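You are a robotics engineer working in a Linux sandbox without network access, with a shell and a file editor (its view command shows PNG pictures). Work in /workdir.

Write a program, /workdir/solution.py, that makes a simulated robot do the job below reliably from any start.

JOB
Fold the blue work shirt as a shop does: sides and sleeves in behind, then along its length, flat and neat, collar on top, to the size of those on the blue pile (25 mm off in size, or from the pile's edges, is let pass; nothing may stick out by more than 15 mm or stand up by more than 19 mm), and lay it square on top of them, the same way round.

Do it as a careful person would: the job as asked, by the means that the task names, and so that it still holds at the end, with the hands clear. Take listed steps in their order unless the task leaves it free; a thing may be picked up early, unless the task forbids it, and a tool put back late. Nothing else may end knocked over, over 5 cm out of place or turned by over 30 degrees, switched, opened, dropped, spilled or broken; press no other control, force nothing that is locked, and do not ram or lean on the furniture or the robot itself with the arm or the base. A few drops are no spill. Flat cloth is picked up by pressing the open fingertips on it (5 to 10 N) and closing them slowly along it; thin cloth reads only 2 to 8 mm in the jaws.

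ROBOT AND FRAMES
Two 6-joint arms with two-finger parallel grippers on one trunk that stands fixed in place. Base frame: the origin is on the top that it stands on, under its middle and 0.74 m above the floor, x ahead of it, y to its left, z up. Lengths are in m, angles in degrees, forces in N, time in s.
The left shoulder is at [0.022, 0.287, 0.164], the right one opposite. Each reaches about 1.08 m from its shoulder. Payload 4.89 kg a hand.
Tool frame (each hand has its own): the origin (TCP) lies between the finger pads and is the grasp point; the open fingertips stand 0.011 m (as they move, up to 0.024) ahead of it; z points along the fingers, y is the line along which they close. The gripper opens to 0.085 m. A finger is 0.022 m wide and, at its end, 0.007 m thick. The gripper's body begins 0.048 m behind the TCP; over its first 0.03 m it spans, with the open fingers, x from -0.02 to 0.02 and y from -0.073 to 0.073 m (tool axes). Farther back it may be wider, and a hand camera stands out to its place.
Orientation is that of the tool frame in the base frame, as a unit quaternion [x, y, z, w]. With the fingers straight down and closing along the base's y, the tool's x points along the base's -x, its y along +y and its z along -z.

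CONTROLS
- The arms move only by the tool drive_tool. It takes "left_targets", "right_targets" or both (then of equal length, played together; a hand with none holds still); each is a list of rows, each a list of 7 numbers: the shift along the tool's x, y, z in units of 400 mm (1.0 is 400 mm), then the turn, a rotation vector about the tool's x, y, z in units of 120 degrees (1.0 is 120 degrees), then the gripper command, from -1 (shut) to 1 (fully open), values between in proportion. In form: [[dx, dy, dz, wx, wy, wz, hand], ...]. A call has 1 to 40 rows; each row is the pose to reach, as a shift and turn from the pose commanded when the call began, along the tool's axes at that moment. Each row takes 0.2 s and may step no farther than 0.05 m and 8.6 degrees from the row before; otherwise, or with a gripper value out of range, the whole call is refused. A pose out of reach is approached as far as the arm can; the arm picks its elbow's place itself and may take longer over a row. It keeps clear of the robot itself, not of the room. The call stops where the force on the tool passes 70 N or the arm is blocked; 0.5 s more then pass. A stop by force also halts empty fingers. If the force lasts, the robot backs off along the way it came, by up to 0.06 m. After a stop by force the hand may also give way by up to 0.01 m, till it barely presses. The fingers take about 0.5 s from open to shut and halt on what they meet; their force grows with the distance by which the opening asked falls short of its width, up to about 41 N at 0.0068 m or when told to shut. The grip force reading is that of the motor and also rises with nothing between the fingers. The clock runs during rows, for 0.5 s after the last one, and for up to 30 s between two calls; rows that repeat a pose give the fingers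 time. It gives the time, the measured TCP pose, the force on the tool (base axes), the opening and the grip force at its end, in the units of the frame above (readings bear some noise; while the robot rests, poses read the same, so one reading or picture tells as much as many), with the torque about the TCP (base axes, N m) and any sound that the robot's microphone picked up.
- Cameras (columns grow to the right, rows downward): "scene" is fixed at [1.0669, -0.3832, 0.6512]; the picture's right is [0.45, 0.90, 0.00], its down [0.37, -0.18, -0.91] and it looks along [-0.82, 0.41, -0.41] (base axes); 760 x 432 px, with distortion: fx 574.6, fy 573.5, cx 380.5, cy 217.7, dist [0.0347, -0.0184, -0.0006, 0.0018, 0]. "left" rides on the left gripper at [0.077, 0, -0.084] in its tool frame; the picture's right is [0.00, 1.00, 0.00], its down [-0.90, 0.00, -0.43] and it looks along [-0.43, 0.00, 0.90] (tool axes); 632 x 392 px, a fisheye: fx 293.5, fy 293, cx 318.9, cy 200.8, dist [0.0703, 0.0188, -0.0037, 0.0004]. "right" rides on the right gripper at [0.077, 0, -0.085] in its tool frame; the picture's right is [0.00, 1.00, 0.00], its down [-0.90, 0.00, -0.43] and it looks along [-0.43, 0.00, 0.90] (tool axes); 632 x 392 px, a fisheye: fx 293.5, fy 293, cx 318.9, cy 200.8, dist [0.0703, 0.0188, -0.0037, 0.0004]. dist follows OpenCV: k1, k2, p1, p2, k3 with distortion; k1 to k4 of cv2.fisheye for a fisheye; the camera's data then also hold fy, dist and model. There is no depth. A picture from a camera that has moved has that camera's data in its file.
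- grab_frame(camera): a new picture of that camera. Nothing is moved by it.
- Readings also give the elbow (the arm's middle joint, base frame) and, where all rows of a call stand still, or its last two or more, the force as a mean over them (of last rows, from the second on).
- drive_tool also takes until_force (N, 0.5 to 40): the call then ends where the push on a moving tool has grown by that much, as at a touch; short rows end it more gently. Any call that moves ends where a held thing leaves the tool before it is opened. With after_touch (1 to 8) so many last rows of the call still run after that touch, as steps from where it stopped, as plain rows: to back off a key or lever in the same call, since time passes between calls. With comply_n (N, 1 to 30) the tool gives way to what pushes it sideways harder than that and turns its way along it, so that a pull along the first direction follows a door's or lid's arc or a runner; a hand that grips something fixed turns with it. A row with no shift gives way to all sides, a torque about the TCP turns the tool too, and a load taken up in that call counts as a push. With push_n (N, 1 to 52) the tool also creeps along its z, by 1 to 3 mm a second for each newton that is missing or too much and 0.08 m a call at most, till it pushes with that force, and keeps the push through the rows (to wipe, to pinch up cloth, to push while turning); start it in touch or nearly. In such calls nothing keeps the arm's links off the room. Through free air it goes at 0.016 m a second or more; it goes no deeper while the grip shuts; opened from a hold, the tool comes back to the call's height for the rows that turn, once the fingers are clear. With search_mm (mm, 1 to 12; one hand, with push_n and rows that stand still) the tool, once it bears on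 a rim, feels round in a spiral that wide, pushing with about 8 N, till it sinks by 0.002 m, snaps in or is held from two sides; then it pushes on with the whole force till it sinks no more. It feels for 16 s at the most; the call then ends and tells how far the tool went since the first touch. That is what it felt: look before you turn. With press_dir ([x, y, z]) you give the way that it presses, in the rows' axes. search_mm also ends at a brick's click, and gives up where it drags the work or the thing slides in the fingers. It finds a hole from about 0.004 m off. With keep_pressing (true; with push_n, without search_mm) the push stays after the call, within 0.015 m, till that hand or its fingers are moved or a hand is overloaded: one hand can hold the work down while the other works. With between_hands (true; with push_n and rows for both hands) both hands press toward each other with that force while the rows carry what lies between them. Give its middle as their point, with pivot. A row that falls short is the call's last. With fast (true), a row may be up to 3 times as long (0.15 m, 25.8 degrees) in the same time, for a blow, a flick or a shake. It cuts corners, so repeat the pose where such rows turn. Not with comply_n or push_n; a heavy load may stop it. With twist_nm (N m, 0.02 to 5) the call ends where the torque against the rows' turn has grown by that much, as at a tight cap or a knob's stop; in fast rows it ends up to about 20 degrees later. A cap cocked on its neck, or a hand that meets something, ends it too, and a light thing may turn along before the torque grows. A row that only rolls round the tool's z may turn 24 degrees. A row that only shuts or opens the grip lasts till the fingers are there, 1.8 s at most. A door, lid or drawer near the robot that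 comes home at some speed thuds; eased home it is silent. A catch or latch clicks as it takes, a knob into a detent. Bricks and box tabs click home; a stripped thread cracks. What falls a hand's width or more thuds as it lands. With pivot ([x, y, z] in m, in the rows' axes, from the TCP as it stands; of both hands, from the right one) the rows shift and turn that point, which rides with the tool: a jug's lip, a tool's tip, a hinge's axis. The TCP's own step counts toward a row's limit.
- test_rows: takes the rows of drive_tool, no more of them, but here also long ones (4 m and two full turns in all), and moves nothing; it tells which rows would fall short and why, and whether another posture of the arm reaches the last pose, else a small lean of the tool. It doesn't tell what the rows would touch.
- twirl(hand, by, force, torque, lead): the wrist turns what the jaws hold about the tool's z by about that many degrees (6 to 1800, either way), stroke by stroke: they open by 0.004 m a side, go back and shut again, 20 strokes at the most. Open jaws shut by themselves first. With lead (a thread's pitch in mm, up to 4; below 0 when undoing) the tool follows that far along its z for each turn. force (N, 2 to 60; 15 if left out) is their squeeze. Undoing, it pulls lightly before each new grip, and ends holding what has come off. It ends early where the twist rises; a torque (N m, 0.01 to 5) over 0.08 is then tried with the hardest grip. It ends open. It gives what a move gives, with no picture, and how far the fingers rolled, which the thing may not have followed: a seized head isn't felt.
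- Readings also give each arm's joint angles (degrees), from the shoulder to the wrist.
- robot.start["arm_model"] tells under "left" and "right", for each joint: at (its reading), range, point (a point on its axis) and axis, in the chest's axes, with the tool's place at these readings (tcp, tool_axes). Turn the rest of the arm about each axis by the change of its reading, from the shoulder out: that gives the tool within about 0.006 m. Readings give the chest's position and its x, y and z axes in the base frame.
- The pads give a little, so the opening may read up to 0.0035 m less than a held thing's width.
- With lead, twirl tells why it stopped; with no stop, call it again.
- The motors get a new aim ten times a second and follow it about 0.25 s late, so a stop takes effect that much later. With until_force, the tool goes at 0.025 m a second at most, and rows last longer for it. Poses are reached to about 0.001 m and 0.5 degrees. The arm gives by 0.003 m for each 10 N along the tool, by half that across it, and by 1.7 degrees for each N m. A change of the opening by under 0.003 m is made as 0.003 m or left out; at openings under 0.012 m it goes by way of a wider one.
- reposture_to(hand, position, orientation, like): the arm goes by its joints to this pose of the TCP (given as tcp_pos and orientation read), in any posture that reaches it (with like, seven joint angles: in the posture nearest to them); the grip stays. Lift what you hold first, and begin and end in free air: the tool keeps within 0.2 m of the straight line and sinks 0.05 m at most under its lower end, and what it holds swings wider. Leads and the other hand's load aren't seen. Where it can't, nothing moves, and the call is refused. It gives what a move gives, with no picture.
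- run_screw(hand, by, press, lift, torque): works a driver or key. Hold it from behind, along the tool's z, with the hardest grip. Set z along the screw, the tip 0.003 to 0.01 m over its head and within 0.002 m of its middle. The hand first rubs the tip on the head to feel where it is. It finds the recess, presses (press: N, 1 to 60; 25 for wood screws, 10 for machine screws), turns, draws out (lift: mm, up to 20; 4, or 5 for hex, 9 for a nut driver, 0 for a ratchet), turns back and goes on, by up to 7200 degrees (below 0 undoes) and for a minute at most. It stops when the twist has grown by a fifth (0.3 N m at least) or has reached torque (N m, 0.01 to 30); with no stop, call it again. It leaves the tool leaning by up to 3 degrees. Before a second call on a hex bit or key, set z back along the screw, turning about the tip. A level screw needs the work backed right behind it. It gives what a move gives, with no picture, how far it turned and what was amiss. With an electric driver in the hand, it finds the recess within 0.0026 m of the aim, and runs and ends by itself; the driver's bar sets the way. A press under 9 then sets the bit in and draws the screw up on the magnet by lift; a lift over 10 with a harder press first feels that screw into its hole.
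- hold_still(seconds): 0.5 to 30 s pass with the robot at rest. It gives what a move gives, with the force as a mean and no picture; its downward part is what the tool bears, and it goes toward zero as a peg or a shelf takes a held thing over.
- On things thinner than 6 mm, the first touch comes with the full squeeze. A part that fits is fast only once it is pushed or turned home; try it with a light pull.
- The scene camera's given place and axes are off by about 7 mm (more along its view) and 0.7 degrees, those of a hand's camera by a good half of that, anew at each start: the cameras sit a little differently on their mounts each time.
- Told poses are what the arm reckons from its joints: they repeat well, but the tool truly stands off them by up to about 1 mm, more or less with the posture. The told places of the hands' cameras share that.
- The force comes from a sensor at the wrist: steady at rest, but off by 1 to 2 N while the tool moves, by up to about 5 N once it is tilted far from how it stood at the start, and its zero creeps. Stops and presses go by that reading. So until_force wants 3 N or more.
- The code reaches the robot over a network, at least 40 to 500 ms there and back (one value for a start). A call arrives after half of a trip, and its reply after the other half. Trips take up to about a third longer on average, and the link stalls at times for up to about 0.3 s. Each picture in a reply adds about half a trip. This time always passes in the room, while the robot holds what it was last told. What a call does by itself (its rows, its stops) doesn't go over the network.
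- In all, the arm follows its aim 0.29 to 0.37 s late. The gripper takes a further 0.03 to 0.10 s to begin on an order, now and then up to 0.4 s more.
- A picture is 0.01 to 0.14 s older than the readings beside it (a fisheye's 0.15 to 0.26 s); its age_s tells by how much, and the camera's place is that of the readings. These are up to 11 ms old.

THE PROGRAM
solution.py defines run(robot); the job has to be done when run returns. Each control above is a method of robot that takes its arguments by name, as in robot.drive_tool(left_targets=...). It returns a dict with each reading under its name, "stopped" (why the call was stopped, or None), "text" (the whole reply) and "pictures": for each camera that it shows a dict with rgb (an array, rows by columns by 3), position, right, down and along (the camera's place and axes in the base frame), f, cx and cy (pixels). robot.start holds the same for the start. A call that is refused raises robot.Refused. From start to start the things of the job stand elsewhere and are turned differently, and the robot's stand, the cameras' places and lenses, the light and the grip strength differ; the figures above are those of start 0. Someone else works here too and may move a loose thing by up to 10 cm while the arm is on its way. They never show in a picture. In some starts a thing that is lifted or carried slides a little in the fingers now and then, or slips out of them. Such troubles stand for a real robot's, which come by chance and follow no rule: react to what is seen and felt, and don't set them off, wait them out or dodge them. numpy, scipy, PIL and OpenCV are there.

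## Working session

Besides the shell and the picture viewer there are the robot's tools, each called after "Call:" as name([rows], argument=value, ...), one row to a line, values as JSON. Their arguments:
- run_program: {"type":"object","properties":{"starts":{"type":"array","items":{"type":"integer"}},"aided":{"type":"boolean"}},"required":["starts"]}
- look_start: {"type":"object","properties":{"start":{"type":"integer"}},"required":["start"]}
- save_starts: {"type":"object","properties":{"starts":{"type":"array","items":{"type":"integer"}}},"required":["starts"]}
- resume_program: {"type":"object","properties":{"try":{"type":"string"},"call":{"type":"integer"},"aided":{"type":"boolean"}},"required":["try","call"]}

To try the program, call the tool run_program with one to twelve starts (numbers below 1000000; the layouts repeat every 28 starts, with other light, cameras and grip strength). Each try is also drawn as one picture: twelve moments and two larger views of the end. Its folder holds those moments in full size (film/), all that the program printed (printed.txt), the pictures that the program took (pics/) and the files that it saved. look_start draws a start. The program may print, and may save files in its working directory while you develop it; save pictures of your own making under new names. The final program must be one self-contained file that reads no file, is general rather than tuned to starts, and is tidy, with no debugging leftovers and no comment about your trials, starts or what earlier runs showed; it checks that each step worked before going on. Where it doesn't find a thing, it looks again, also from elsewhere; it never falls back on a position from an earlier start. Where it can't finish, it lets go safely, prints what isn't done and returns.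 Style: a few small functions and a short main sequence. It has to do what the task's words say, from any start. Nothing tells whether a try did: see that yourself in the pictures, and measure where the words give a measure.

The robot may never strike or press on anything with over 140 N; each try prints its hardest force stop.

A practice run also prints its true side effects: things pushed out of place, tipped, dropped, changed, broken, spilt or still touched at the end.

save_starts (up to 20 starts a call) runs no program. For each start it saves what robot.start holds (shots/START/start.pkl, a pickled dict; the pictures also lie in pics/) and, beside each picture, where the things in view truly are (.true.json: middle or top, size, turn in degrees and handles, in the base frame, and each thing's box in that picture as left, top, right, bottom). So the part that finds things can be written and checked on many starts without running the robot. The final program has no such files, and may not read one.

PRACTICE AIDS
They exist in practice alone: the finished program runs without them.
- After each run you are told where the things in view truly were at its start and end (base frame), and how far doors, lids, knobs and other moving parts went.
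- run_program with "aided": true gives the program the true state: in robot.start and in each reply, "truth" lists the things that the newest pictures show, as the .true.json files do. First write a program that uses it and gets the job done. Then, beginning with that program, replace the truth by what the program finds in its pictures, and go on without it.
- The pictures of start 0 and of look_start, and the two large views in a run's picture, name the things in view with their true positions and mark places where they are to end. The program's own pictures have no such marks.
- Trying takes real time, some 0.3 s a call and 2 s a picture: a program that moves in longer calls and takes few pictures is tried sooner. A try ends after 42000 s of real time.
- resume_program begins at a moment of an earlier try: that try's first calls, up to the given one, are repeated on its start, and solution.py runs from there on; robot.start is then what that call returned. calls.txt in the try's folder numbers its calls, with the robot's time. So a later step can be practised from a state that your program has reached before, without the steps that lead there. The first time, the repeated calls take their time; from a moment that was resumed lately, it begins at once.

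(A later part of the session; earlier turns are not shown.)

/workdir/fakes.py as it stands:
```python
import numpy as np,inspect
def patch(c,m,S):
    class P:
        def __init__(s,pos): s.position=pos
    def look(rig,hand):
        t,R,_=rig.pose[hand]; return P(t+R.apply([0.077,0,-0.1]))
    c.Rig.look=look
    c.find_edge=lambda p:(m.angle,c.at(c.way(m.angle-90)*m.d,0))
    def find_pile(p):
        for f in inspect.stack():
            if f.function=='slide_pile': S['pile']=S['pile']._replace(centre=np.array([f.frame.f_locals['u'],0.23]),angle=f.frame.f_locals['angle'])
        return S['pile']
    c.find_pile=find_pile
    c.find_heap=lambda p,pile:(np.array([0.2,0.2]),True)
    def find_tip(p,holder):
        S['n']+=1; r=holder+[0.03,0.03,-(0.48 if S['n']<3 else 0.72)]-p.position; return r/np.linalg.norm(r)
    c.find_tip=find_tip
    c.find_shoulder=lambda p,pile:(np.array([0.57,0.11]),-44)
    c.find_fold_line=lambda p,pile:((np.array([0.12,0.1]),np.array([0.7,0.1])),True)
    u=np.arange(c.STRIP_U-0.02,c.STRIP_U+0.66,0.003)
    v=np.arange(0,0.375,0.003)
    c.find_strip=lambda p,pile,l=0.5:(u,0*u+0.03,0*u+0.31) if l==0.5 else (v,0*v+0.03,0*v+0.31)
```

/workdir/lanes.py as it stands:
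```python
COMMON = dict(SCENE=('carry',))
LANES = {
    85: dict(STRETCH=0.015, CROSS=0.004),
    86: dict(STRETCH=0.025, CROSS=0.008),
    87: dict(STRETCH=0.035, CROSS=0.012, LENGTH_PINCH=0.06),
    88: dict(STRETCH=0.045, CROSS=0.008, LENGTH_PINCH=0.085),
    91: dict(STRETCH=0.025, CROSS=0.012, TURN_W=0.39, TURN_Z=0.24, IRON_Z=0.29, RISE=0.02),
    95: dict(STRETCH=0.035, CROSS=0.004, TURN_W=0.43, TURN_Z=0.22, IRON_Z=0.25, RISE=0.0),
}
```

```bash
cd /workdir && ls && wc -l core.py dev.py lanes.py mock.py fakes.py && cat core.py
```

```text
core.py
core_v1.py
dev.py
e1.py
e2.py
e3.py
e4.py
e5.py
e6.py
e7.py
e8.py
ed.py
fakes.py
kin.py
lanes.py
lib.py
lib2.py
mk.sh
mock.py
montage.py
o1.py
ov.py
pics
pk.py
pv.sh
runs
shots
solution.py
start0
t1.py
t10.py
t11.py
t2.py
t3.py
t4.py
t5.py
t6.py
t7.py
t8.py
t9.py
uv.py
uv2.py
v
vt.py
vw.py
x1.py
zoom.py
  677 core.py
   66 dev.py
    9 lanes.py
   58 mock.py
   22 fakes.py
  832 total
"""Fold the blue work shirt and lay it on the blue pile.

The work is done in the table's frame: u runs along the front edge toward the
robot's left, w from that edge inward, z up. A hand's place is its fingertips'.
"""
from collections import namedtuple

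import cv2
import numpy as np
from scipy.spatial.transform import Rotation

HANDS = ("left", "right")
SIDE = {"left": 1, "right": -1}
OTHER = {"left": "right", "right": "left"}
OPEN, SHUT = 0.085, 0.0

# Parts of the flat shirt's outline as (from the hem, across), cloth on their left.
HEM_CORNER = [(0.0, -0.05), (0.0, -0.215), (0.2, -0.22)]
SLEEVE = [(0.395, -0.245), (0.37, -0.284), (0.487, -0.366), (0.59, -0.2), (0.625, -0.125)]
SHOULDER = [(0.545, -0.272), (0.59, -0.2), (0.645, -0.08), (0.622, -0.05), (0.614, -0.02), (0.614, 0.01)]
NECK = [(0.575, -0.225), (0.59, -0.2), (0.645, -0.08), (0.628, -0.045), (0.625, 0.0),
        (0.628, 0.045), (0.645, 0.08), (0.617, 0.14)]
PILE = [(-0.133, -0.175), (0.133, -0.175), (0.138, 0.0), (0.138, 0.145), (0.072, 0.177), (0.04, 0.168),
        (-0.04, 0.168), (-0.072, 0.177), (-0.138, 0.145), (-0.138, 0.0), (-0.133, -0.175)]
FOLDED = (0.28, 0.365)

CELL = 0.003
GRID = np.stack(np.meshgrid(np.arange(-0.6, 1.3, CELL), np.arange(-0.1, 0.6, CELL), indexing="ij"), -1)

ATTEMPTS = 3
STRETCH, CROSS, CLOSE = 0.035, 0.008, (1, 1, 0.5, 0)
SIDE_PINCH, LENGTH_PINCH = 0.065, 0.065
TURN_W, TURN_Z, END_W, IRON_Z, RISE, STRIP_U = 0.39, 0.26, 0.05, 0.3, 0.035, 0.11
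TUCK, ROLL_Z, ROLL, TOP_PINCH, TOP_LEAN = 0.12, 0.12, 0, 0.07, 40

Pile = namedtuple("Pile", "centre angle width length")


class Trouble(Exception):
    """A step did not work."""


def way(angle):
    return np.array([np.cos(np.radians(angle)), np.sin(np.radians(angle))])


def way3(vector):
    return vector / np.linalg.norm(vector)


def bearing(vector):
    return np.degrees(np.arctan2(vector[1], vector[0]))


def offset(origin, angle, along, across=0.0):
    """The point(s) so far along the direction `angle` from origin, and so far to its left."""
    return origin + np.multiply.outer(along, way(angle)) + np.multiply.outer(across, way(angle + 90))


def at(point, z):
    return np.array([point[0], point[1], z])


def leaning(lean, toward):
    return Rotation.from_rotvec(np.radians(lean) * at(way(toward - 90), 0))


def fingers(yaw, lean=0, toward=None):
    """Fingers down and closing across `yaw`, then leant to point toward a direction."""
    upright = Rotation.from_euler("z", yaw, degrees=True) * Rotation.from_quat([0, 1, 0, 0])
    return leaning(lean, yaw if toward is None else toward) * upright


def to_tips(turn, opening):
    """From the TCP to the fingertips."""
    ahead = np.interp(opening, [0.017, 0.034, 0.051, 0.068, 0.085], [0.024, 0.0232, 0.0209, 0.0166, 0.011])
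    return turn.apply([0, 0, ahead])


class Rig:
    """The two arms and their cameras, seen from the table's frame."""

    def __init__(self, robot):
        self.robot, self.state = robot, robot.start
        self.pose = {hand: (None, None, OPEN) for hand in HANDS}
        self.white = {}
        self.use_frame(0.0, np.zeros(3))

    def use_frame(self, angle, origin):
        self.angle, self.origin = angle, origin
        self.into = Rotation.from_euler("z", -angle, degrees=True)
        for hand in HANDS:
            self.pose[hand] = self.measured(hand)

    def local(self, point):
        return self.into.apply(np.asarray(point) - self.origin)

    def tips(self, hand):
        return self.pose[hand][0]

    def holds(self, hand):
        return self.pose[hand][2] == SHUT and 0.0007 < self.state[hand + "_gripper_width"] < 0.03

    def measured(self, hand):
        turn = self.into * Rotation.from_quat(self.state[hand + "_orientation"])
        opening = self.pose[hand][2]
        return self.local(self.state[hand + "_tcp_pos"]) + to_tips(turn, opening), turn, opening

    def within_reach(self, hand, tips, turn):
        """Lean the tool away from its shoulder as far as the arm's length asks for."""
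        shoulder = self.local([0.06, 0.42 * SIDE[hand], 0.164])
        for _ in range(45):
            axis = turn.apply([0, 0, 1])
            wrist = tips - 0.266 * axis - shoulder
            swing = np.degrees(np.arcsin(min(1, 0.134 / np.hypot(*wrist[:2]))))
            sideways = at(way(bearing(wrist) + SIDE[hand] * swing + 90), 0)
            link = np.cross(axis, sideways)
            wrist -= 0.1 * link / np.linalg.norm(link) + (wrist @ sideways) * sideways
            if np.linalg.norm(wrist) < 0.80:
                break
            turn = leaning(2, bearing(tips - shoulder)) * turn
        return turn

    def move(self, step=0.049, rest=0, options=None, **ways):
        """Take the hands through waypoints (tips, turn, opening); what is None or left out stays."""
        paths = {hand: [self.pose[hand]] for hand in ways}
        for leg, points in enumerate(zip(*ways.values())):
            legs, count = {}, 1
            for hand, point in zip(ways, points):
                old = paths[hand][-1]
                tips, turn, opening = (o if n is None else n for o, n in zip(old, (*point, None, None, None)))
                tips = np.array(tips, float)
                turn = self.within_reach(hand, tips, turn)
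                spin = (old[1].inv() * turn).as_rotvec()
                shift = np.linalg.norm(tips - old[0]) + 0.024 * np.linalg.norm(spin) + 0.34 * abs(opening - old[2])
                count = max(count, shift / (step[leg] if np.ndim(step) else step), np.linalg.norm(spin) / 0.145)
                legs[hand] = old, tips - old[0], spin, opening
            for hand, (old, shift, spin, opening) in legs.items():
                paths[hand] += [(old[0] + t * shift, old[1] * Rotation.from_rotvec(t * spin),
                                 old[2] * (1 - t) + t * opening)
                                for t in np.linspace(0, 1, int(np.ceil(count)) + 1)[1:]]
        self.play({hand: path[1:] + path[-1:] * rest for hand, path in paths.items()}, **(options or {}))

    def play(self, paths, **options):
        """Send poses as rows, in as few calls as may be, and see that they were reached."""
        while all(paths.values()):
            rows = {hand: [self.row(hand, pose) for pose in path[:40]] for hand, path in paths.items()}
            far = [i for hand in rows for i, row in enumerate(rows[hand]) if np.linalg.norm(row[3:6]) > 1.4]
            count = min(far + [len(part) for part in rows.values()])
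            self.state = self.robot.drive_tool(**{hand + "_targets": rows[hand][:count] for hand in rows}, **options)
            for hand in paths:
                self.pose[hand] = paths[hand][count - 1]
            off = max(np.linalg.norm(self.measured(hand)[0] - self.tips(hand)) for hand in paths)
            if options or self.state["stopped"] or off > 0.015:
                for hand in paths:
                    self.pose[hand] = self.measured(hand)
                if not options:
                    raise Trouble(self.state["stopped"] or "a move fell short")
            paths = {hand: path[count:] for hand, path in paths.items()}

    def row(self, hand, pose):
        (here, facing, before), (tips, turn, opening) = self.pose[hand], pose
        shift = facing.inv().apply(tips - to_tips(turn, opening) - here + to_tips(facing, before))
        spin = (facing.inv() * turn).as_rotvec(degrees=True)
        return [*map(float, shift / 0.4), *map(float, spin / 120), float(2 * opening / OPEN - 1)]

    def look(self, hand):
        return self.localise(hand, self.robot.grab_frame(camera=hand)["pictures"][hand])

    def localise(self, hand, shot):
        """A hand camera's picture, with the table's white and the shirt's blue made out."""
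        picture = Picture(shot, self.local(shot["position"]),
                          self.into.apply([shot[axis] for axis in ("right", "down", "along")]))
        rgb = picture.rgb
        if hand not in self.white:
            top = rgb[(rgb.min(2) > 0.6 * np.percentile(rgb[..., 1], 95)) & (rgb[..., 0] > 0.8 * rgb[..., 2])]
            self.white[hand] = np.median(top, 0)
        red, green, blue = np.moveaxis(rgb / self.white[hand], 2, 0)
        hue = (green - red) / np.maximum(blue - red, 0.01)
        picture.cloth = (red < 0.75 * blue) & (blue > 0.16) & (hue > 0.29) & (hue < 0.53)
        picture.floor = (green > 1.1 * red) & (green > 1.05 * blue) & (green < 0.6)
        picture.table = (red > 0.8 * blue) & (red > 0.55)
        return picture


class Picture:
    """A fisheye picture with its camera's place and axes."""

    def __init__(self, shot, position, axes):
        self.rgb = cv2.GaussianBlur(np.asarray(shot["rgb"], np.float32), (0, 0), 0.7)
        self.position, self.axes = position, axes
        self.lens = np.array([[shot["f"], 0, shot["cx"]], [0, shot["fy"], shot["cy"]], [0, 0, 1.0]])
        self.dist = np.array(shot["dist"], float)

    def sample(self, mask, points, z):
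        """For an array of (u, w) at height z: 1 in the mask, -1 outside it, 0 out of view."""
        seen = (np.dstack([points, np.full(points.shape[:2], z)]) - self.position) @ self.axes.T
        radius = np.hypot(seen[..., 0], seen[..., 1]) + 1e-9
        angle = np.arctan2(radius, seen[..., 2])
        scale = angle * np.polyval([*self.dist[::-1], 1], np.minimum(angle, 1.3) ** 2) / radius
        pixels = (seen[..., :2] * scale[..., None] * np.diag(self.lens)[:2] + self.lens[:2, 2]).astype(np.float32)
        return cv2.remap(mask.astype(np.float32) * 2 - 1, pixels[..., 0], pixels[..., 1], cv2.INTER_LINEAR)

    def rays(self, mask):
        pixels = np.argwhere(mask)[:, None, ::-1].astype(float)
        flat = cv2.fisheye.undistortPoints(pixels, self.lens, self.dist)[:, 0]
        rays = np.column_stack([flat, np.ones(len(flat))]) @ self.axes
        return rays / np.linalg.norm(rays, axis=1, keepdims=True)


# Finding things

def largest(mask):
    mask = cv2.morphologyEx(mask.astype(np.uint8), cv2.MORPH_OPEN, np.ones((3, 3), np.uint8))
    count, labels, stats, _ = cv2.connectedComponentsWithStats(mask)
    return labels == (1 + np.argmax(stats[1:, cv2.CC_STAT_AREA]) if count > 1 else -1)


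def find_edge(pictures):
    """The table's front edge as the angle and origin of a frame, from base-frame pictures."""
    grid = np.stack(np.meshgrid(np.arange(0.1, 1.0, CELL), np.arange(-0.5, 0.6, CELL), indexing="ij"), -1)
    points = []
    for picture in pictures:
        table, floor = (cv2.blur(picture.sample(mask, grid, 0), (5, 5)) for mask in (picture.table, picture.floor))
        points += list(grid[(table > -0.5) & (floor > -0.5)])
    points = np.reshape(points, (-1, 2))
    votes = [np.histogram(points @ way(angle - 90), 100, (0, 1))[0] for angle in range(180)]
    angle, distance = np.unravel_index(np.argmax(votes), (180, 100))
    points = points[abs(points @ way(angle - 90) - (distance + 0.5) / 100) < 0.012]
    if len(points) < 150:
        return None
    along = np.linalg.svd(points - points.mean(0), full_matrices=False)[2][0]
    angle = bearing(along) % 180
    return angle, at(way(angle - 90) * (points.mean(0) @ way(angle - 90)), 0)


def top_view(picture, z=0.004, pile=None):
    """Where cloth lies on GRID (1) and where not (-1); the pile's place is left open (0)."""
    view = picture.sample(picture.cloth, GRID, z)
    if pile:
        along, across = ((GRID - pile.centre) @ way(pile.angle + turn) for turn in (0, 90))
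        beside = (abs(along) < pile.width / 2 + 0.008) & (abs(across) < pile.length / 2 + 0.008)
        view[beside | (along > 0) & (abs(across) < pile.length / 2 + 0.03)] = 0
    return view


def match(view, outline, angles):
    """Fit an outline to a top view: the fit (1 at best), its origin and its angle."""
    outline = np.array(outline)
    middle = outline.mean(0)
    band = np.array([(*offset(a - middle, bearing(b - a), along, depth), np.sign(depth))
                     for a, b in zip(outline, outline[1:])
                     for along in np.arange(0, np.linalg.norm(b - a), CELL)
                     for depth in (-0.012, -0.007, -0.002, 0.002, 0.007, 0.012)])
    half = int(np.hypot(band[:, 0], band[:, 1]).max() / CELL) + 2
    fits = []
    for angle in angles:
        kernel = np.zeros((2 * half + 1, 2 * half + 1), np.float32)
        cells = np.round(offset(0, angle, band[:, 0], band[:, 1]) / CELL).astype(int) + half
        np.add.at(kernel, tuple(cells.T), band[:, 2] / len(band))
        fit = cv2.filter2D(view, -1, kernel, borderType=cv2.BORDER_CONSTANT)
        best = np.unravel_index(np.argmax(fit), fit.shape)
        fits.append((float(fit[best]), offset(GRID[best], angle, *-middle), angle))
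    return max(fits, key=lambda found: found[0])


def find_pile(picture):
    view = np.minimum(top_view(picture), top_view(picture, 0.035))
    fit, centre, angle = match(view, PILE, range(-30, 31, 3))
    fit, centre, angle = match(view, PILE, angle + np.arange(-2.5, 2.6, 0.5))
    return Pile(centre, angle, *FOLDED) if fit > 0.3 else None


def find_heap(picture, pile):
    """Where to take hold of the loose shirt, and whether it is heaped up there."""
    shirt = largest((top_view(picture, 0.045, pile) > 0) & (GRID[..., 1] > 0))
    area = shirt.sum() * CELL ** 2
    if area < 0.015:
        return None
    if area < 0.075:
        return GRID[shirt].mean(0), True
    depth = cv2.distanceTransform(shirt.astype(np.uint8), cv2.DIST_L2, 5) * CELL
    inside = GRID[depth > min(0.05, 0.8 * depth.max())]
    return inside[np.argmin(inside[:, 0])], False


def find_tip(picture, holder):
    """The ray to the lowest tip of what hangs from the place `holder`."""
    near = picture.cloth.copy()
    if not near.any():
        return None
    rays, gap = picture.rays(near), (holder - picture.position)[:2]
    flat = np.hypot(rays[:, 0], rays[:, 1])
    height = picture.position[2] + np.linalg.norm(gap) * rays[:, 2] / flat
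    aside = rays[:, :2] @ way(bearing(gap) + 90) / flat * np.linalg.norm(gap)
    near[picture.cloth] = (abs(aside) < 0.17) & (height > 0.12) & (rays[:, :2] @ gap > 0)
    shirt = largest(near)[picture.cloth]
    if shirt.sum() < 300:
        return None
    ray = rays[shirt & (height < height[shirt].min() + 0.012)].mean(0)
    return ray / np.linalg.norm(ray)


def meeting(*lines):
    """The point nearest to some lines, each given by a point and a unit direction."""
    across = [np.eye(3) - np.outer(direction, direction) for _, direction in lines]
    return np.linalg.solve(sum(across), sum(m @ point for m, (point, _) in zip(across, lines)))


def find_shoulder(picture, pile):
    """The shoulder seam of the sleeve that lies open toward the edge, and the shirt's direction."""
< truncated lines 366-414 >
..., part * opening)
                       for part in CLOSE]
    rig.play(paths, push_n=7)
    if not all(rig.holds(hand) for hand in places):
        raise Trouble("a pinch came up empty")


def rest_pose(hand):
    return ((0.5, 0.3, 0.54), fingers(-90, -3), OPEN) if hand == "left" else ((0.05, 0.08, 0.35), fingers(0), OPEN)


def release(rig, hands=HANDS):
    """Open a little, draw the fingers back off the cloth and go out of the way."""
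    ways = {}
    for hand in hands:
        tips, turn, _ = rig.pose[hand]
        back = tips - 0.06 * turn.apply([0, 0, 1])
        eased = tips + 0.005 * way3(rig.tips(OTHER[hand]) - tips)
        ways[hand] = [(eased,), (eased + (0, 0, 0.004), None, 0.03), (back,), (back + (0, 0, 0.13),), rest_pose(hand)]
    rig.move(step=[0.049, 0.008, 0.025, 0.049, 0.049], **ways)


def carry(rig, u, span, path, step=0.04, twist=0):
    """Carry the line that both hands hold, along u, through (w, z, lean of the fingers inward)."""
    rig.move(step=step, rest=1,
             right=[((u, w, z), fingers(twist, lean, 90)) for w, z, lean in path],
             left=[((u + span, w, z), fingers(0, min(lean, 30), 90)) for w, z, lean in path])
    if not all(rig.holds(hand) for hand in HANDS):
        raise Trouble("the shirt slipped out")


def hang(rig, u, span, height):
    """Lift what both hands hold till it hangs taut in front of the edge."""
    rig.move(**{hand: [(rig.tips(hand) + (0, 0, 0.1),)] for hand in HANDS})
    carry(rig, u, span, [(0.08, 0.38, 0), (-0.04, height, 0)], 0.049)


# The steps

def survey(rig):
    """Find the table's front edge and take its frame."""
    for x in (0.45, 0.35, 0.55):
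        rig.move(left=[((x, 0.3, 0.58), fingers(0, -15), OPEN)], right=[((x, -0.18, 0.58), fingers(0, -15), OPEN)])
        edge = find_edge([rig.look(hand) for hand in HANDS])
        if edge:
            rig.use_frame(*edge)
            return rig.move(right=[rest_pose("right")], left=[rest_pose("left")])
    raise Trouble("the table's edge was not found")


def slide_pile(rig, pile, u, angle):
    """Push the pile along the table with the left hand's fingertips; gives where it then lies."""
    for _ in range(2):
        distance = u - pile.centre[0]
        if abs(distance) < 0.02:
            break
        angle_to = pile.angle + np.clip(angle - pile.angle, -60 * abs(distance), 60 * abs(distance))
        back = 180 if distance < 0 else 0
        reach = pile.width / 2 + 0.002
        start = offset(pile.centre, pile.angle - back, -reach - 0.04)
        end, clear = (offset(pile.centre + (distance, 0), angle_to - back, -reach - gap) for gap in (0, 0.03))
        rig.move(step=[0.049, 0.04, 0.02, 0.02, 0.049], left=[
            (at(start, 0.2), fingers(pile.angle - back, 15), OPEN), (at(start, 0.012),),
            (at(end, 0.012), fingers(angle_to - back, 15)), (at(clear, 0.02),), (at(clear, 0.2),)])
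        pile = seek(rig, "the pile", find_pile, min(u, 0.75))
    if abs(u - pile.centre[0]) > 0.03:
        raise Trouble("the pile did not slide")
    return pile


def feel_top(rig, pile):
    """The pile's height, by touch."""
    rig.move(left=[(at(pile.centre, 0.2), fingers(-45), 0.04), (at(pile.centre, 0.1),)])
    rig.move(step=0.005, options={"until_force": 3}, left=[(at(pile.centre, 0.005),)])
    top = rig.tips("left")[2]
    rig.move(left=[(at(pile.centre, 0.2),)])
    return top


def aloft(rig, hand):
    """Waypoints that hold the shirt up at full length between the arms."""
    place = rig.local([0.40, 0.07, 0])
    yaw = -50 * SIDE[hand] - rig.angle
    return [(at(place, 0.68), fingers(yaw, 50)), (at(place, 1.0), fingers(yaw, 95))]


def watching(rig, hand, z):
    yaw = -135 * SIDE[hand] - rig.angle
    return at(offset(rig.local([0.40, 0.07, 0])[:2], yaw, -0.26), z), fingers(yaw, 60), OPEN


def pick_up(rig, pile, hand):
    """Take the loose shirt wherever it lies and hold it aloft."""
    for deep in (False, True, True):
        place, heaped = seek(rig, "the shirt", lambda picture: find_heap(picture, pile), 0.36)
        turn = fingers(bearing(place - rig.local([0.06, 0.42 * SIDE[hand], 0])[:2]))
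        above = {hand: [(at(place, 0.2), turn, 0.045)]}
        rig.move(**{**{OTHER[hand]: [watching(rig, OTHER[hand], 0.45)]}, **above})
        try:
            if heaped and not deep:
                rig.move(rest=1, **{hand: [(at(place, 0.076),), (None, None, SHUT)]})
            else:
                pinch(rig, {hand: (place, turn)}, 0.05)
        except Trouble:
            pass
        rig.move(**{hand: [(at(place, 0.22),)]})
        if rig.holds(hand):
            return rig.move(rest=3, **{hand: aloft(rig, hand)})
        rig.move(**{hand: [rest_pose(hand)]})
    raise Trouble("the shirt could not be picked up")


def take_tip(rig, hand):
    """Take the lowest tip of the shirt that the other hand holds aloft; gives its length."""
    holder = rig.tips(OTHER[hand])
    yaw = -87 * SIDE[hand] - rig.angle
    forward = at(way(yaw), 0)
    for _ in range(3):
        lines, tip = [], None
        for second in (False, True):
            if second:
                rig.move(rest=1, **{hand: [(tip - 0.14 * forward, fingers(yaw, 60), OPEN)]})
            picture = rig.look(hand)
            ray = find_tip(picture, holder)
            if ray is None:
                raise Trouble("the hanging shirt was not found")
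            lines.append((picture.position, ray))
            tip = meeting(*lines) if second else meeting(*lines, (holder, np.array([0, 0, 1])))
        tip = tip + (0, 0, 0.004)
        rig.move(step=[0.04, 0.02, 0.022], rest=1, **{hand: [
            (tip - 0.04 * forward,), (tip + 0.015 * forward,), (tip + 0.028 * forward - (0, 0, 0.005), None, SHUT)]})
        if rig.holds(hand):
            return np.linalg.norm(rig.tips(hand) - holder)
        rig.move(rest=2, **{hand: [(tip - 0.14 * forward, None, OPEN), watching(rig, hand, tip[2])]})
    raise Trouble("the shirt's lowest tip could not be taken")


def hand_over(rig, hand, length):
    """The other hand lets go, and this one holds the shirt aloft."""
    other, side = OTHER[hand], SIDE[hand]
    here, there = (rig.local([0.42, 0.07 + side * y, 0]) for y in (0.12, 0.12 - 0.8 * length))
    yaw = -45 * side - rig.angle
    other_yaw = 40 * side - rig.angle
    z = rig.tips(hand)[2]
    rig.move(rest=2, **{
        hand: [(at(here, z),), (at(here, 0.55), fingers(yaw, 5)), (), (), *aloft(rig, hand)],
        other: [(at(0.3 * here + 0.7 * there, z + 0.6 * length), fingers(other_yaw, 70)),
                (at(there, 0.55), fingers(other_yaw, 30)), (None, None, OPEN), (),
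                (rig.local([0.56, -0.33 * side + 0.07, 0.5]), fingers(85 * side - rig.angle, 45)),
                watching(rig, other, 0.33)]})


def take_diagonal(rig, pile, first):
    """Regrasp the lowest tip till the hands hold a sleeve's end and the hem corner farthest from it."""
    pick_up(rig, pile, first)
    hand = OTHER[first]
    for _ in range(6):
        length = take_tip(rig, hand)
        if hand == "right" and length > 0.66:
            return length
        hand_over(rig, hand, length)
        hand = OTHER[hand]
    raise Trouble("the shirt's corners were not found")


def spread(rig, pile, length):
    """From the diagonal, take the shoulder over the held hem corner and lay the shirt out flat."""
    path = [(0.03, 0.5, 25), (0.07, 0.42, 15), (0.31, 0.2, 0), (0.35, 0.08, 0)]
    rig.move(step=0.045,
             right=[((0.25, 0.08, 0.41), fingers(20, 55))] + [((0.15, w, z), fingers(0, lean)) for w, z, lean in path],
             left=[((0.62, 0.14, 0.79), fingers(-70, 70))]
             + [((0.165 + length, w, z), fingers(-70, 8 + 1.4 * lean, -45)) for w, z, lean in path])
    rig.move(left=[(None, None, OPEN), (), ((0.82, 0.32, 0.28),)])
    shoulder, angle = seek(rig, "the shoulder", lambda picture: find_shoulder(picture, pile))
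    pinch(rig, {"left": (shoulder, fingers(angle))}, 0.05)
    lay_out(rig, 0.58)


def lay_out(rig, span):
    """Hang the shirt, draw it over the edge onto the table and leave it there."""
    hang(rig, 0.1, span, 0.52)
    carry(rig, 0.1, span, [(0.0, 0.48, 0), (0.38, 0.09, 15), (0.44, 0.018, 30)], twist=30)
    release(rig)


def fold_sides(rig, pile):
    """Lift the shirt by one fold line, lay the other side down, and the body back over both."""
    ends, face_up = seek(rig, "the flat shirt", lambda picture: find_fold_line(picture, pile))
    turn = fingers(bearing(ends[1] - ends[0]))
    if not face_up:
        raise Trouble("the shirt lies face down")
    pinch(rig, {"right": (ends[0], turn), "left": (ends[1], turn)}, SIDE_PINCH)
    span = np.linalg.norm(ends[1] - ends[0]) + STRETCH
    hang(rig, STRIP_U, span, 0.5)
    carry(rig, STRIP_U, span, [(-0.04, IRON_Z, 0), (0.2, (IRON_Z + TURN_Z) / 2, 30), (TURN_W, TURN_Z, 48)])
    carry(rig, STRIP_U, span, [(TURN_W - 0.03, 0.2 + RISE, 48), (TURN_W - 0.12, 0.19 + RISE, 45),
                            (END_W + 0.04, 0.035, 35), (END_W, 0.014, 35)], 0.03)
    release(rig)


def middle_line(strip):
    """A strip's first and last point on its middle line, its direction and its half width."""
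    u, outer, inner = strip
    body = (u > u[0] + 0.04) & (u < u[-1] - 0.08)
    line = np.polyfit(u[body], (outer + inner)[body] / 2, 1)
    first = u[np.argmax(inner - outer > 0.15)]
    return *(np.array([end, np.polyval(line, end)]) for end in (first, u[-1])), bearing((1, line[0])), \
        np.median((inner - outer)[body]) / 2


def follow(rig, holds, **how):
    rig.move(**how, **{hand: [poses[hand] for poses in holds] for hand in HANDS})
    if not all(rig.holds(hand) for hand in HANDS):
        raise Trouble("the shirt slipped out")


def roll_hem(rig, pile, strip):
    """Tuck the hem under, then draw the cross fold on over it."""
    hem, collar, angle, half = middle_line(strip)
    half -= 0.02
    under = np.linalg.norm(collar - hem) - pile.length - 0.005
    end = 0.0 - hem[0]

    def hold(along, z, lean=0, wide=0.0):
        return {hand: (at(offset(hem, angle, along, SIDE[hand] * (half + wide)), z),
                       leaning(lean, angle) * fingers(angle + 90, -5 * SIDE[hand])) for hand in HANDS}

    def grasp(along, opening, drift=0.0):
        rig.move(**{hand: [(*pose, opening)] for hand, pose in hold(along, 0.12).items()})
        pinch(rig, hold(along, 0), opening, drift=drift * way(angle))

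    tip = end + under + 0.03
    if TUCK:
        grasp(TUCK, 0.06)
        follow(rig, [hold(TUCK + 0.01, 0.04), hold(tip + 0.02, TUCK - 0.01, 10, CROSS), hold(tip - 0.04, TUCK - 0.03, 30, CROSS),
                     hold(tip - TUCK + 0.03, 0.035, 35, CROSS), hold(tip - TUCK + 0.015, 0.014, 35, CROSS)], step=0.025, rest=1)
        rig.move(step=[0.049, 0.008, 0.025], **{hand: [(), (rig.tips(hand) + (0, 0, 0.004), None, 0.03),
                 (rig.tips(hand) - 0.07 * rig.pose[hand][1].apply([0, 0, 1]),)] for hand in HANDS})
        place = tip - 2 * TUCK + under - 0.005
        grasp(place, LENGTH_PINCH, -LENGTH_PINCH / 2)
        path = [hold(place - 0.05, 0.04), hold(place - 0.15, ROLL_Z, 0, CROSS)]
    else:
        grasp(under, LENGTH_PINCH)
        path = [hold(under + 0.02, 0.04), hold(tip + np.sqrt(0.28 ** 2 - ROLL_Z ** 2) - 0.04, ROLL_Z, 0, CROSS)]
    follow(rig, path + [hold(end + 0.13, min(ROLL_Z, 0.18), 0, CROSS), hold(end + 0.05, 0.06, 0, CROSS), hold(end + 0.025, 0.018, 0, CROSS)],
           step=0.03, rest=1)
    release(rig)
    return under


def fold_onto_pile(rig, pile, packet, under, top):
    """Lift the folded shirt by its shoulders and lay it on the pile."""
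    fold, tips, angle, half = middle_line(packet)
    reach = under - 0.045
    middle = offset(fold, angle, reach)
    half = max(0.113, half - 0.022)

    def hold(centre, collar, z, lean=0, splay=(16, 17)):
        """Both hands across the shirt, their middle at centre, the collar toward the direction given."""
        return {hand: (at(offset(centre, collar, 0, -SIDE[hand] * half), z),
                       leaning(lean, collar) * fingers(collar - 90, -SIDE[hand] * apart) * Rotation.from_euler("z", ROLL, degrees=True))
                for hand, apart in zip(HANDS, splay)}

    above = hold(middle, angle, 0.06)
    rig.move(left=[((0.45, 0.05, 0.2), fingers(-90)), (above["left"][0] + (0.06, 0, 0.03), above["left"][1]),
                   (*above["left"], TOP_PINCH)],
             right=[((0.1, 0.28, 0.15), fingers(-45)), (above["right"][0] + (-0.06, -0.02, 0.02), above["right"][1]),
                    (*above["right"], TOP_PINCH)])
    pinch(rig, hold(middle, angle, 0), TOP_PINCH, 0.06)
    half += CROSS
    collar = pile.angle + 90
    hanging = reach - (0 if ROLL else TOP_PINCH / 2)
    start, end = (offset(pile.centre, collar, along - pile.length / 2) for along in (-0.03, hanging))
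    follow(rig, [hold(middle, angle, 0.04), hold(middle, angle + 12, 0.12, 0, (12, 12)),
                 hold(middle, angle + 25, 0.25, 0, (5, 5)), hold(middle + (0.05, -0.05), angle + 45, 0.33, 0, (0, 0)),
                 hold(start, collar, top + hanging + 0.03, 0, (0, 0)),
                 hold(start, collar, top + hanging - 0.01, 0, (0, 0))], step=0.035, rest=1)
    follow(rig, [hold(offset(start, collar, 0.08), collar, top + hanging - 0.03, 0, (0, 0)),
                 hold(offset(end, collar, -0.02), collar, top + 0.11, TOP_LEAN, (0, 0)),
                 hold(offset(end, collar, 0.012), collar, top + 0.06, TOP_LEAN, (0, 0)),
                 hold(end, collar, top + 0.012, TOP_LEAN, (0, 0))], step=0.025, rest=1)
    release(rig)


def let_go(rig):
    """Put down whatever is held in the middle of the table, and clear the hands."""
    rig.move(**{hand: [(at(rig.tips(hand), max(rig.tips(hand)[2], 0.15)),)] for hand in HANDS})
    holding = [hand for hand in HANDS if rig.pose[hand][2] == SHUT]
    rig.move(**{hand: [((0.35 + 0.17 * SIDE[hand], 0.3, 0.3), fingers(-20 - 25 * SIDE[hand]))
                       if hand in holding else rest_pose(hand)] for hand in HANDS})
    if holding:
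        rig.move(**{hand: [(at(rig.tips(hand), 0.06),), (None, None, OPEN), (), (), rest_pose(hand)] for hand in holding})


def fold(rig, pile):
    pile = slide_pile(rig, pile, 0.95, 0)
    spread(rig, pile, take_diagonal(rig, pile, "right"))
    fold_sides(rig, pile)
    strip = seek(rig, "the strip", lambda picture: find_strip(picture, pile))
    under = roll_hem(rig, pile, strip)
    packet = seek(rig, "the folded shirt", lambda picture: find_strip(picture, pile, 0.3), 0.3)
    pile = slide_pile(rig, pile, 0.6, 0)
    fold_onto_pile(rig, pile, packet, under, feel_top(rig, pile))
    return pile


def run(robot):
    rig = Rig(robot)
    survey(rig)
    home = seek(rig, "the pile", find_pile, 0.62)
    try:
        pile = fold(rig, home)
    except Trouble as why:
        print("Not done:", why)
        let_go(rig)
        return
    slide_pile(rig, pile, home.centre[0], home.angle)
```

```bash
cd /workdir && cat dev.py lanes.py mk.sh ed.py mock.py fakes.py vw.py t10.py
```

```text
# ---- development wrapper
import os, sys, time, pickle, inspect, traceback
T0 = time.time()
def log(*a):
    with open('log.txt', 'a') as f: print(*a, file=f)
def chain():
    return 'packet' if any(f.function == 'packet' for f in inspect.stack(0)) else '>'.join(f.function for f in inspect.stack(0)[::-1] if f.frame.f_globals is globals() and f.function not in
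                    ('run', 'move', 'play', 'chain', 'call', 'look', 'fold', 'save', 'spied', '<lambda>', '<listcomp>', '<dictcomp>'))
class Spy:
    def __init__(s, robot):
        s.r, s.start, s.Refused, s.n, s.k, s.last = robot, robot.start, robot.Refused, 0, 0, robot.start
    def save(s, r, cam, where):
        d = dict(r['pictures'][cam]); d['truth'] = r.get('truth'); d['frame'] = (RIG[0].angle, RIG[0].origin); d['where'] = where
        d['read'] = {k: v for k, v in s.last.items() if k not in ('pictures', 'arm_model', 'truth')}
        d['rgb'] = cv2.imencode('.png', np.asarray(d['rgb']))[1]
        pickle.dump(d, open(f"{s.n:03d}_{where.split('>')[0]}_{cam}.pkl", 'wb'))
        for t in r.get('truth') or []:
            if t['name'] == 'blue work shirt':
                log('      truth', np.round(RIG[0].local(t['own_corners'] + [t['neck']]), 3).tolist(), 'top', t['top_z'], *(['corners', np.round(RIG[0].local(t['corners']), 3).tolist()] if where == 'packet' else []))
    def __getattr__(s, name):
        def call(**kw):
            r = getattr(s.r, name)(**kw); s.n += 1; where = chain(); g = RIG[0]
            if name == 'grab_frame':
                log(s.n, 'look', kw['camera'], where); s.save(r, kw['camera'], where); return r
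            s.last = r
            log(s.n, where, 't', r['time_s'], 'wall %.0f' % (time.time() - T0), *[
                f"| {h[0]} {np.round(g.local(r[h + '_tcp_pos']), 3).tolist()} w{r[h + '_gripper_width']} F{np.round(g.into.apply(r[h + '_wrist_force']), 1).tolist()}"
                for h in HANDS], r['stopped'] or '', *[l for l in r['text'].split('\n') if any(k in l for k in ('reach', 'short', 'sound', 'heard'))])
            if any(where.endswith(k) for k in SCENE):
                q = s.r.grab_frame(camera='scene'); s.n += 1; s.save(q, 'scene', where)
            return r
        return call
RIG = []
_init = Rig.__init__
def _new_init(self, robot):
    RIG[:] = [self]; _init(self, robot)
Rig.__init__ = _new_init
def _spy(f):
    def spied(*a, **k):
        out = f(*a, **k)
        with np.printoptions(precision=3, suppress=True, threshold=12): log('   ', f.__name__, out)
        return out
    return spied
for _n in [n for n in list(globals()) if n.startswith('find_') or n in ('take_tip', 'hang', 'feel_top') or n.startswith('judge')]:
    globals()[_n] = _spy(globals()[_n])
_fop = fold_onto_pile
def packet(rig, pile):
    rig.move(left=[(at(pile.centre + (0, 0.03), 0.36), fingers(-90, -15), OPEN)],
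             right=[((pile.centre[0] - 0.3, pile.centre[1], 0.095), fingers(0, 60), OPEN)])
    rig.look('left'); rig.look('right')
    rig.move(right=[(rig.tips('right') + (-0.05, 0, 0.05),), rest_pose('right')])
def fold_onto_pile(rig, pile, *a):
    _fop(rig, pile, *a); packet(rig, pile)
_run = run
SCENE = ()
def run(robot):
    start = int(os.getcwd().split('start')[-1])
    globals().update(COMMON); globals().update(LANES.get(start, {})); log('lane', start, COMMON, LANES.get(start))
    spy = Spy(robot)
    try:
        _run(spy)
    except Exception:
        log(traceback.format_exc())
    log('end')
COMMON = dict(SCENE=('carry',))
LANES = {
    85: dict(STRETCH=0.015, CROSS=0.004),
    86: dict(STRETCH=0.025, CROSS=0.008),
    87: dict(STRETCH=0.035, CROSS=0.012, LENGTH_PINCH=0.06),
    88: dict(STRETCH=0.045, CROSS=0.008, LENGTH_PINCH=0.085),
    91: dict(STRETCH=0.025, CROSS=0.012, TURN_W=0.39, TURN_Z=0.24, IRON_Z=0.29, RISE=0.02),
    95: dict(STRETCH=0.035, CROSS=0.004, TURN_W=0.43, TURN_Z=0.22, IRON_Z=0.25, RISE=0.0),
}
#!/bin/bash
cat core.py dev.py lanes.py > solution.py; python -c "import solution"
s=open('/workdir/core.py').read()
def rep(a,b):
    global s
    assert s.count(a)==1,(a,s.count(a)); s=s.replace(a,b)
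def between(a,b,new):
    global s
    i=s.index(a); j=s.index(b,i+1) if b else len(s); s=s[:i]+new+s[j:]
def done(): open('/workdir/core.py','w').write(s)
# kinematic dry run of core.py: rows, reach, clearance; no cloth
import numpy as np,pickle,kin,json,sys,inspect,importlib
from scipy.spatial.transform import Rotation as Rot
import core
from core import *
from t10 import TH
class Mock:
    class Refused(Exception): pass
    def __init__(s,i,angle,d):
        s.start=pickle.load(open(f'/workdir/shots/{i}/start.pkl','rb'))
        s.st={k:v for k,v in s.start.items()}; s.st['stopped']=None; s.n=0; s.d=d; s.angle=angle; s.times={}
        s.cmd={h:(np.array(s.st[h+'_tcp_pos']),Rot.from_quat(s.st[h+'_orientation'])) for h in HANDS}
    def where(s): return '>'.join(f'{f.function}:{f.lineno}' for f in inspect.stack()[::-1] if f.filename.endswith('core.py') and f.function not in('run','move','play'))
    def drive_tool(s,**kw):
        s.n+=1; paths={h:[s.cmd[h]] for h in HANDS}; w=s.where()
        for h in HANDS:
            rows=kw.get(h+'_targets')
            if not rows: continue
            assert len(rows)<=40
            p,R=s.cmd[h]
            path=[(p,R)]+[(p+R.apply(np.array(r[:3])*.4),R*Rot.from_rotvec(np.array(r[3:6])*120,degrees=True)) for r in rows]
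            m=3 if kw.get('fast') else 1
            for a,b in zip(path,path[1:]):
                if not(np.linalg.norm(a[0]-b[0])<=0.05*m and np.degrees((a[1].inv()*b[1]).magnitude())<=8.6*m): print('STEP',w,h,np.linalg.norm(a[0]-b[0]),np.degrees((a[1].inv()*b[1]).magnitude()))
            if 'until_force' in kw: path=path[:max(2,int(len(path)*(0.35 if 'hang' in w else 0.65)))]
            bad=kin.check(h,path); paths[h]=path
            if bad: print('BAD',w,h,bad[:2],len(bad),'of',len(rows))
            s.cmd[h]=path[-1]
            s.st[h+'_tcp_pos']=list(path[-1][0]);s.st[h+'_orientation']=list(path[-1][1].as_quat()); n=len(path)-1
            s.st[h+'_gripper_width']=max(0.004,(rows[-1][6]+1)/2*0.085)
        s.clear(paths,n,w); s.st['time_s']+=0.2*n+0.8
        k='>'.join(x.split(':')[0] for x in w.split('>')[:2]); s.times[k]=s.times.get(k,0)+0.2*n+0.8
        return dict(s.st)
    def clear(s,paths,n,where):
        worst={}
        for i in range(1,n+1):
            B={h:kin.balls(h,*P[min(i,len(P)-1)]) for h,P in paths.items()}
            if any(b is None for b in B.values()): continue
            a,b=B['left'],B['right']
            M=kin.gaps(*[kin.caps(h,*P[min(i,len(P)-1)]) for h,P in paths.items()])-TH; ii,jj=np.unravel_index(M.argmin(),M.shape); c={'arms '+kin.NAMES[ii]+'-'+kin.NAMES[jj]:M.min()+0.02}
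            for h,b in B.items():
                c['pole '+h]=(np.hypot(b[:,0]+0.05,b[:,1])-b[:,3]-np.where(b[:,2]-b[:,3]<0.11,0.06,0.02)).min()
                c['table '+h]=(b[:,2]-b[:,3]).min()+0.015
                u=b[:,:2]@way(s.angle); w=b[:,:2]@way(s.angle+90)+s.d
                c['crate '+h]=(np.linalg.norm(np.maximum([0.62-u,0.52-w,b[:,2]-0.16],0),axis=0)-b[:,3]).min()
                c['self '+h]=(np.linalg.norm(b[:10,None,:3]-b[None,28:,:3],axis=2)-b[:10,None,3]-b[None,28:,3]).min()
            for k,v in c.items():
                if v<0.02 and v<worst.get(k,(9,))[0]: worst[k]=(round(float(v),3),i)
        if worst: print('NEAR',where,worst,'of',n)
    def hold_still(s,seconds): s.st['time_s']+=seconds; return dict(s.st)
D={0:.40,1:.435,2:.45,3:.445,4:.45,5:.5,6:.39,7:.40,8:.445,9:.455,10:.40,11:.495}
def dry(i):
    ang=90 if i==5 else 45; m=Mock(i,ang,D[i]); S={'pile':Pile(np.array([0.6,0.23]),8,*FOLDED),'n':0}
    import fakes; importlib.reload(fakes); fakes.patch(core,m,S)
    core.run(m); print('start',i,'calls',m.n,'time',round(m.st['time_s']),{k:round(v) for k,v in m.times.items()})
if __name__=='__main__':
    import os
    for i in sys.argv[1:]: importlib.reload(core); vars(core).update(eval('dict(%s)'%os.environ.get('K',''))); dry(int(i))
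import numpy as np,inspect
def patch(c,m,S):
    class P:
        def __init__(s,pos): s.position=pos
    def look(rig,hand):
        t,R,_=rig.pose[hand]; return P(t+R.apply([0.077,0,-0.1]))
    c.Rig.look=look
    c.find_edge=lambda p:(m.angle,c.at(c.way(m.angle-90)*m.d,0))
    def find_pile(p):
        for f in inspect.stack():
            if f.function=='slide_pile': S['pile']=S['pile']._replace(centre=np.array([f.frame.f_locals['u'],0.23]),angle=f.frame.f_locals['angle'])
        return S['pile']
    c.find_pile=find_pile
    c.find_heap=lambda p,pile:(np.array([0.2,0.2]),True)
    def find_tip(p,holder):
        S['n']+=1; r=holder+[0.03,0.03,-(0.48 if S['n']<3 else 0.72)]-p.position; return r/np.linalg.norm(r)
    c.find_tip=find_tip
    c.find_shoulder=lambda p,pile:(np.array([0.57,0.11]),-44)
    c.find_fold_line=lambda p,pile:((np.array([0.12,0.1]),np.array([0.7,0.1])),True)
    u=np.arange(c.STRIP_U-0.02,c.STRIP_U+0.66,0.003)
    v=np.arange(0,0.375,0.003)
    c.find_strip=lambda p,pile,l=0.5:(u,0*u+0.03,0*u+0.31) if l==0.5 else (v,0*v+0.03,0*v+0.31)
# vw.py cols width pattern... : montage of saved pictures; hand-camera pictures from above are rectified
from vt import *
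import sys,os
def get(f):
    p=pickle.load(open(f,'rb'))
    if p['rgb'].ndim<3: p['rgb']=cv2.imdecode(p['rgb'],1)
    return p
def pic(f,g=None):
    p=get(f); h='left' if 'left' in f else 'right'
    if g is None: g=mkrig()
    if h not in g.white:
        g.localise(h,get(sorted(glob.glob(os.path.dirname(f)+f'/*_{h}.pkl'))[0]))
    g.use_frame(*p['frame']); q=g.localise(h,p); q.truth=p['truth']; q.read=p['read']; q.g=g; return q
def image(f,res=0.002,**k):
    p=get(f)
    if 'scene' in f or p['along'][2]>-0.85: return p['rgb'][...,::-1].copy()
    return draw(pic(f),res=res,**k)[0]
if __name__=='__main__':
    F=[f for a in sys.argv[3:] for f in sorted(glob.glob('runs/'+a))]
    k=eval('dict(%s)'%os.environ.get('K',''))
    montage([image(f,**k) for f in F],int(sys.argv[1]),'v/a.png',int(sys.argv[2]) or None,[f.split('start')[-1][:-4] for f in F]); print(len(F))
import numpy as np,kin,itertools
from vt import *
TH=np.full((12,12),0.04); N=kin.NAMES
for a,b,v in(('w2','w1',0.018),('w1','w2',0.018),('w2','w2',0.02),('w1','w1',0.02),('elbow','grip',0.047),('fore','w2',0.025)): TH[N.index(a),N.index(b)]=v
G={d:mkrig(45,d) for d in(0.39,0.445,0.495)}
def clr(centre,collar,z,lean,splay,half=0.12,ds=G):
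    out=9;why=None;extra=0
    for d in ds:
        g=G[d];C=[]
        for hand,apart in zip(HANDS,splay):
            tips=at(offset(np.array(centre),collar,0,-SIDE[hand]*half),z); t0=leaning(lean,collar)*fingers(collar-90,-SIDE[hand]*apart)
            t=g.within_reach(hand,tips,t0); extra=max(extra,np.degrees((t*t0.inv()).magnitude()))
            p=g.into.inv().apply(tips-to_tips(t,0))+g.origin; R=g.into.inv()*t
            if kin.check(hand,[(p,R)]): return -1,('ik',hand,d),extra
            C.append(kin.caps(hand,p,R))
        M=kin.gaps(*C)-TH; i,j=np.unravel_index(M.argmin(),M.shape)
        if M.min()<out: out=M.min();why=(N[i],N[j],d)
    return round(float(out),3),why,round(extra)
def best(centre,collar,z,half=0.12,leans=(-15,0,15,25),need=0.005):
    R=[]
    for lean in leans:
        for sl in(-5,0,5,10,15,20):
            for sr in(0,5,10,15,20,25,30,35):
                R.append((lean**2*.5+sl**2+sr**2,lean,sl,sr))
    R.sort(); out=[]
    for _,lean,sl,sr in R:
        c=clr(centre,collar,z,lean,(sl,sr),half)
        if c[0]>need: out.append((lean,sl,sr,*c))
        if len(out)>=2: break
    return out
if __name__=='__main__':
    for u in(0.305,0.35):
      for z,col in((0,0),(0.05,0),(0.1,0),(0.2,0),(0.3,0),(0.38,0),(0.1,15),(0.2,15),(0.2,30),(0.3,30),(0.38,45)):
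        print(u,z,col,best((u,0.18),col,z))
```

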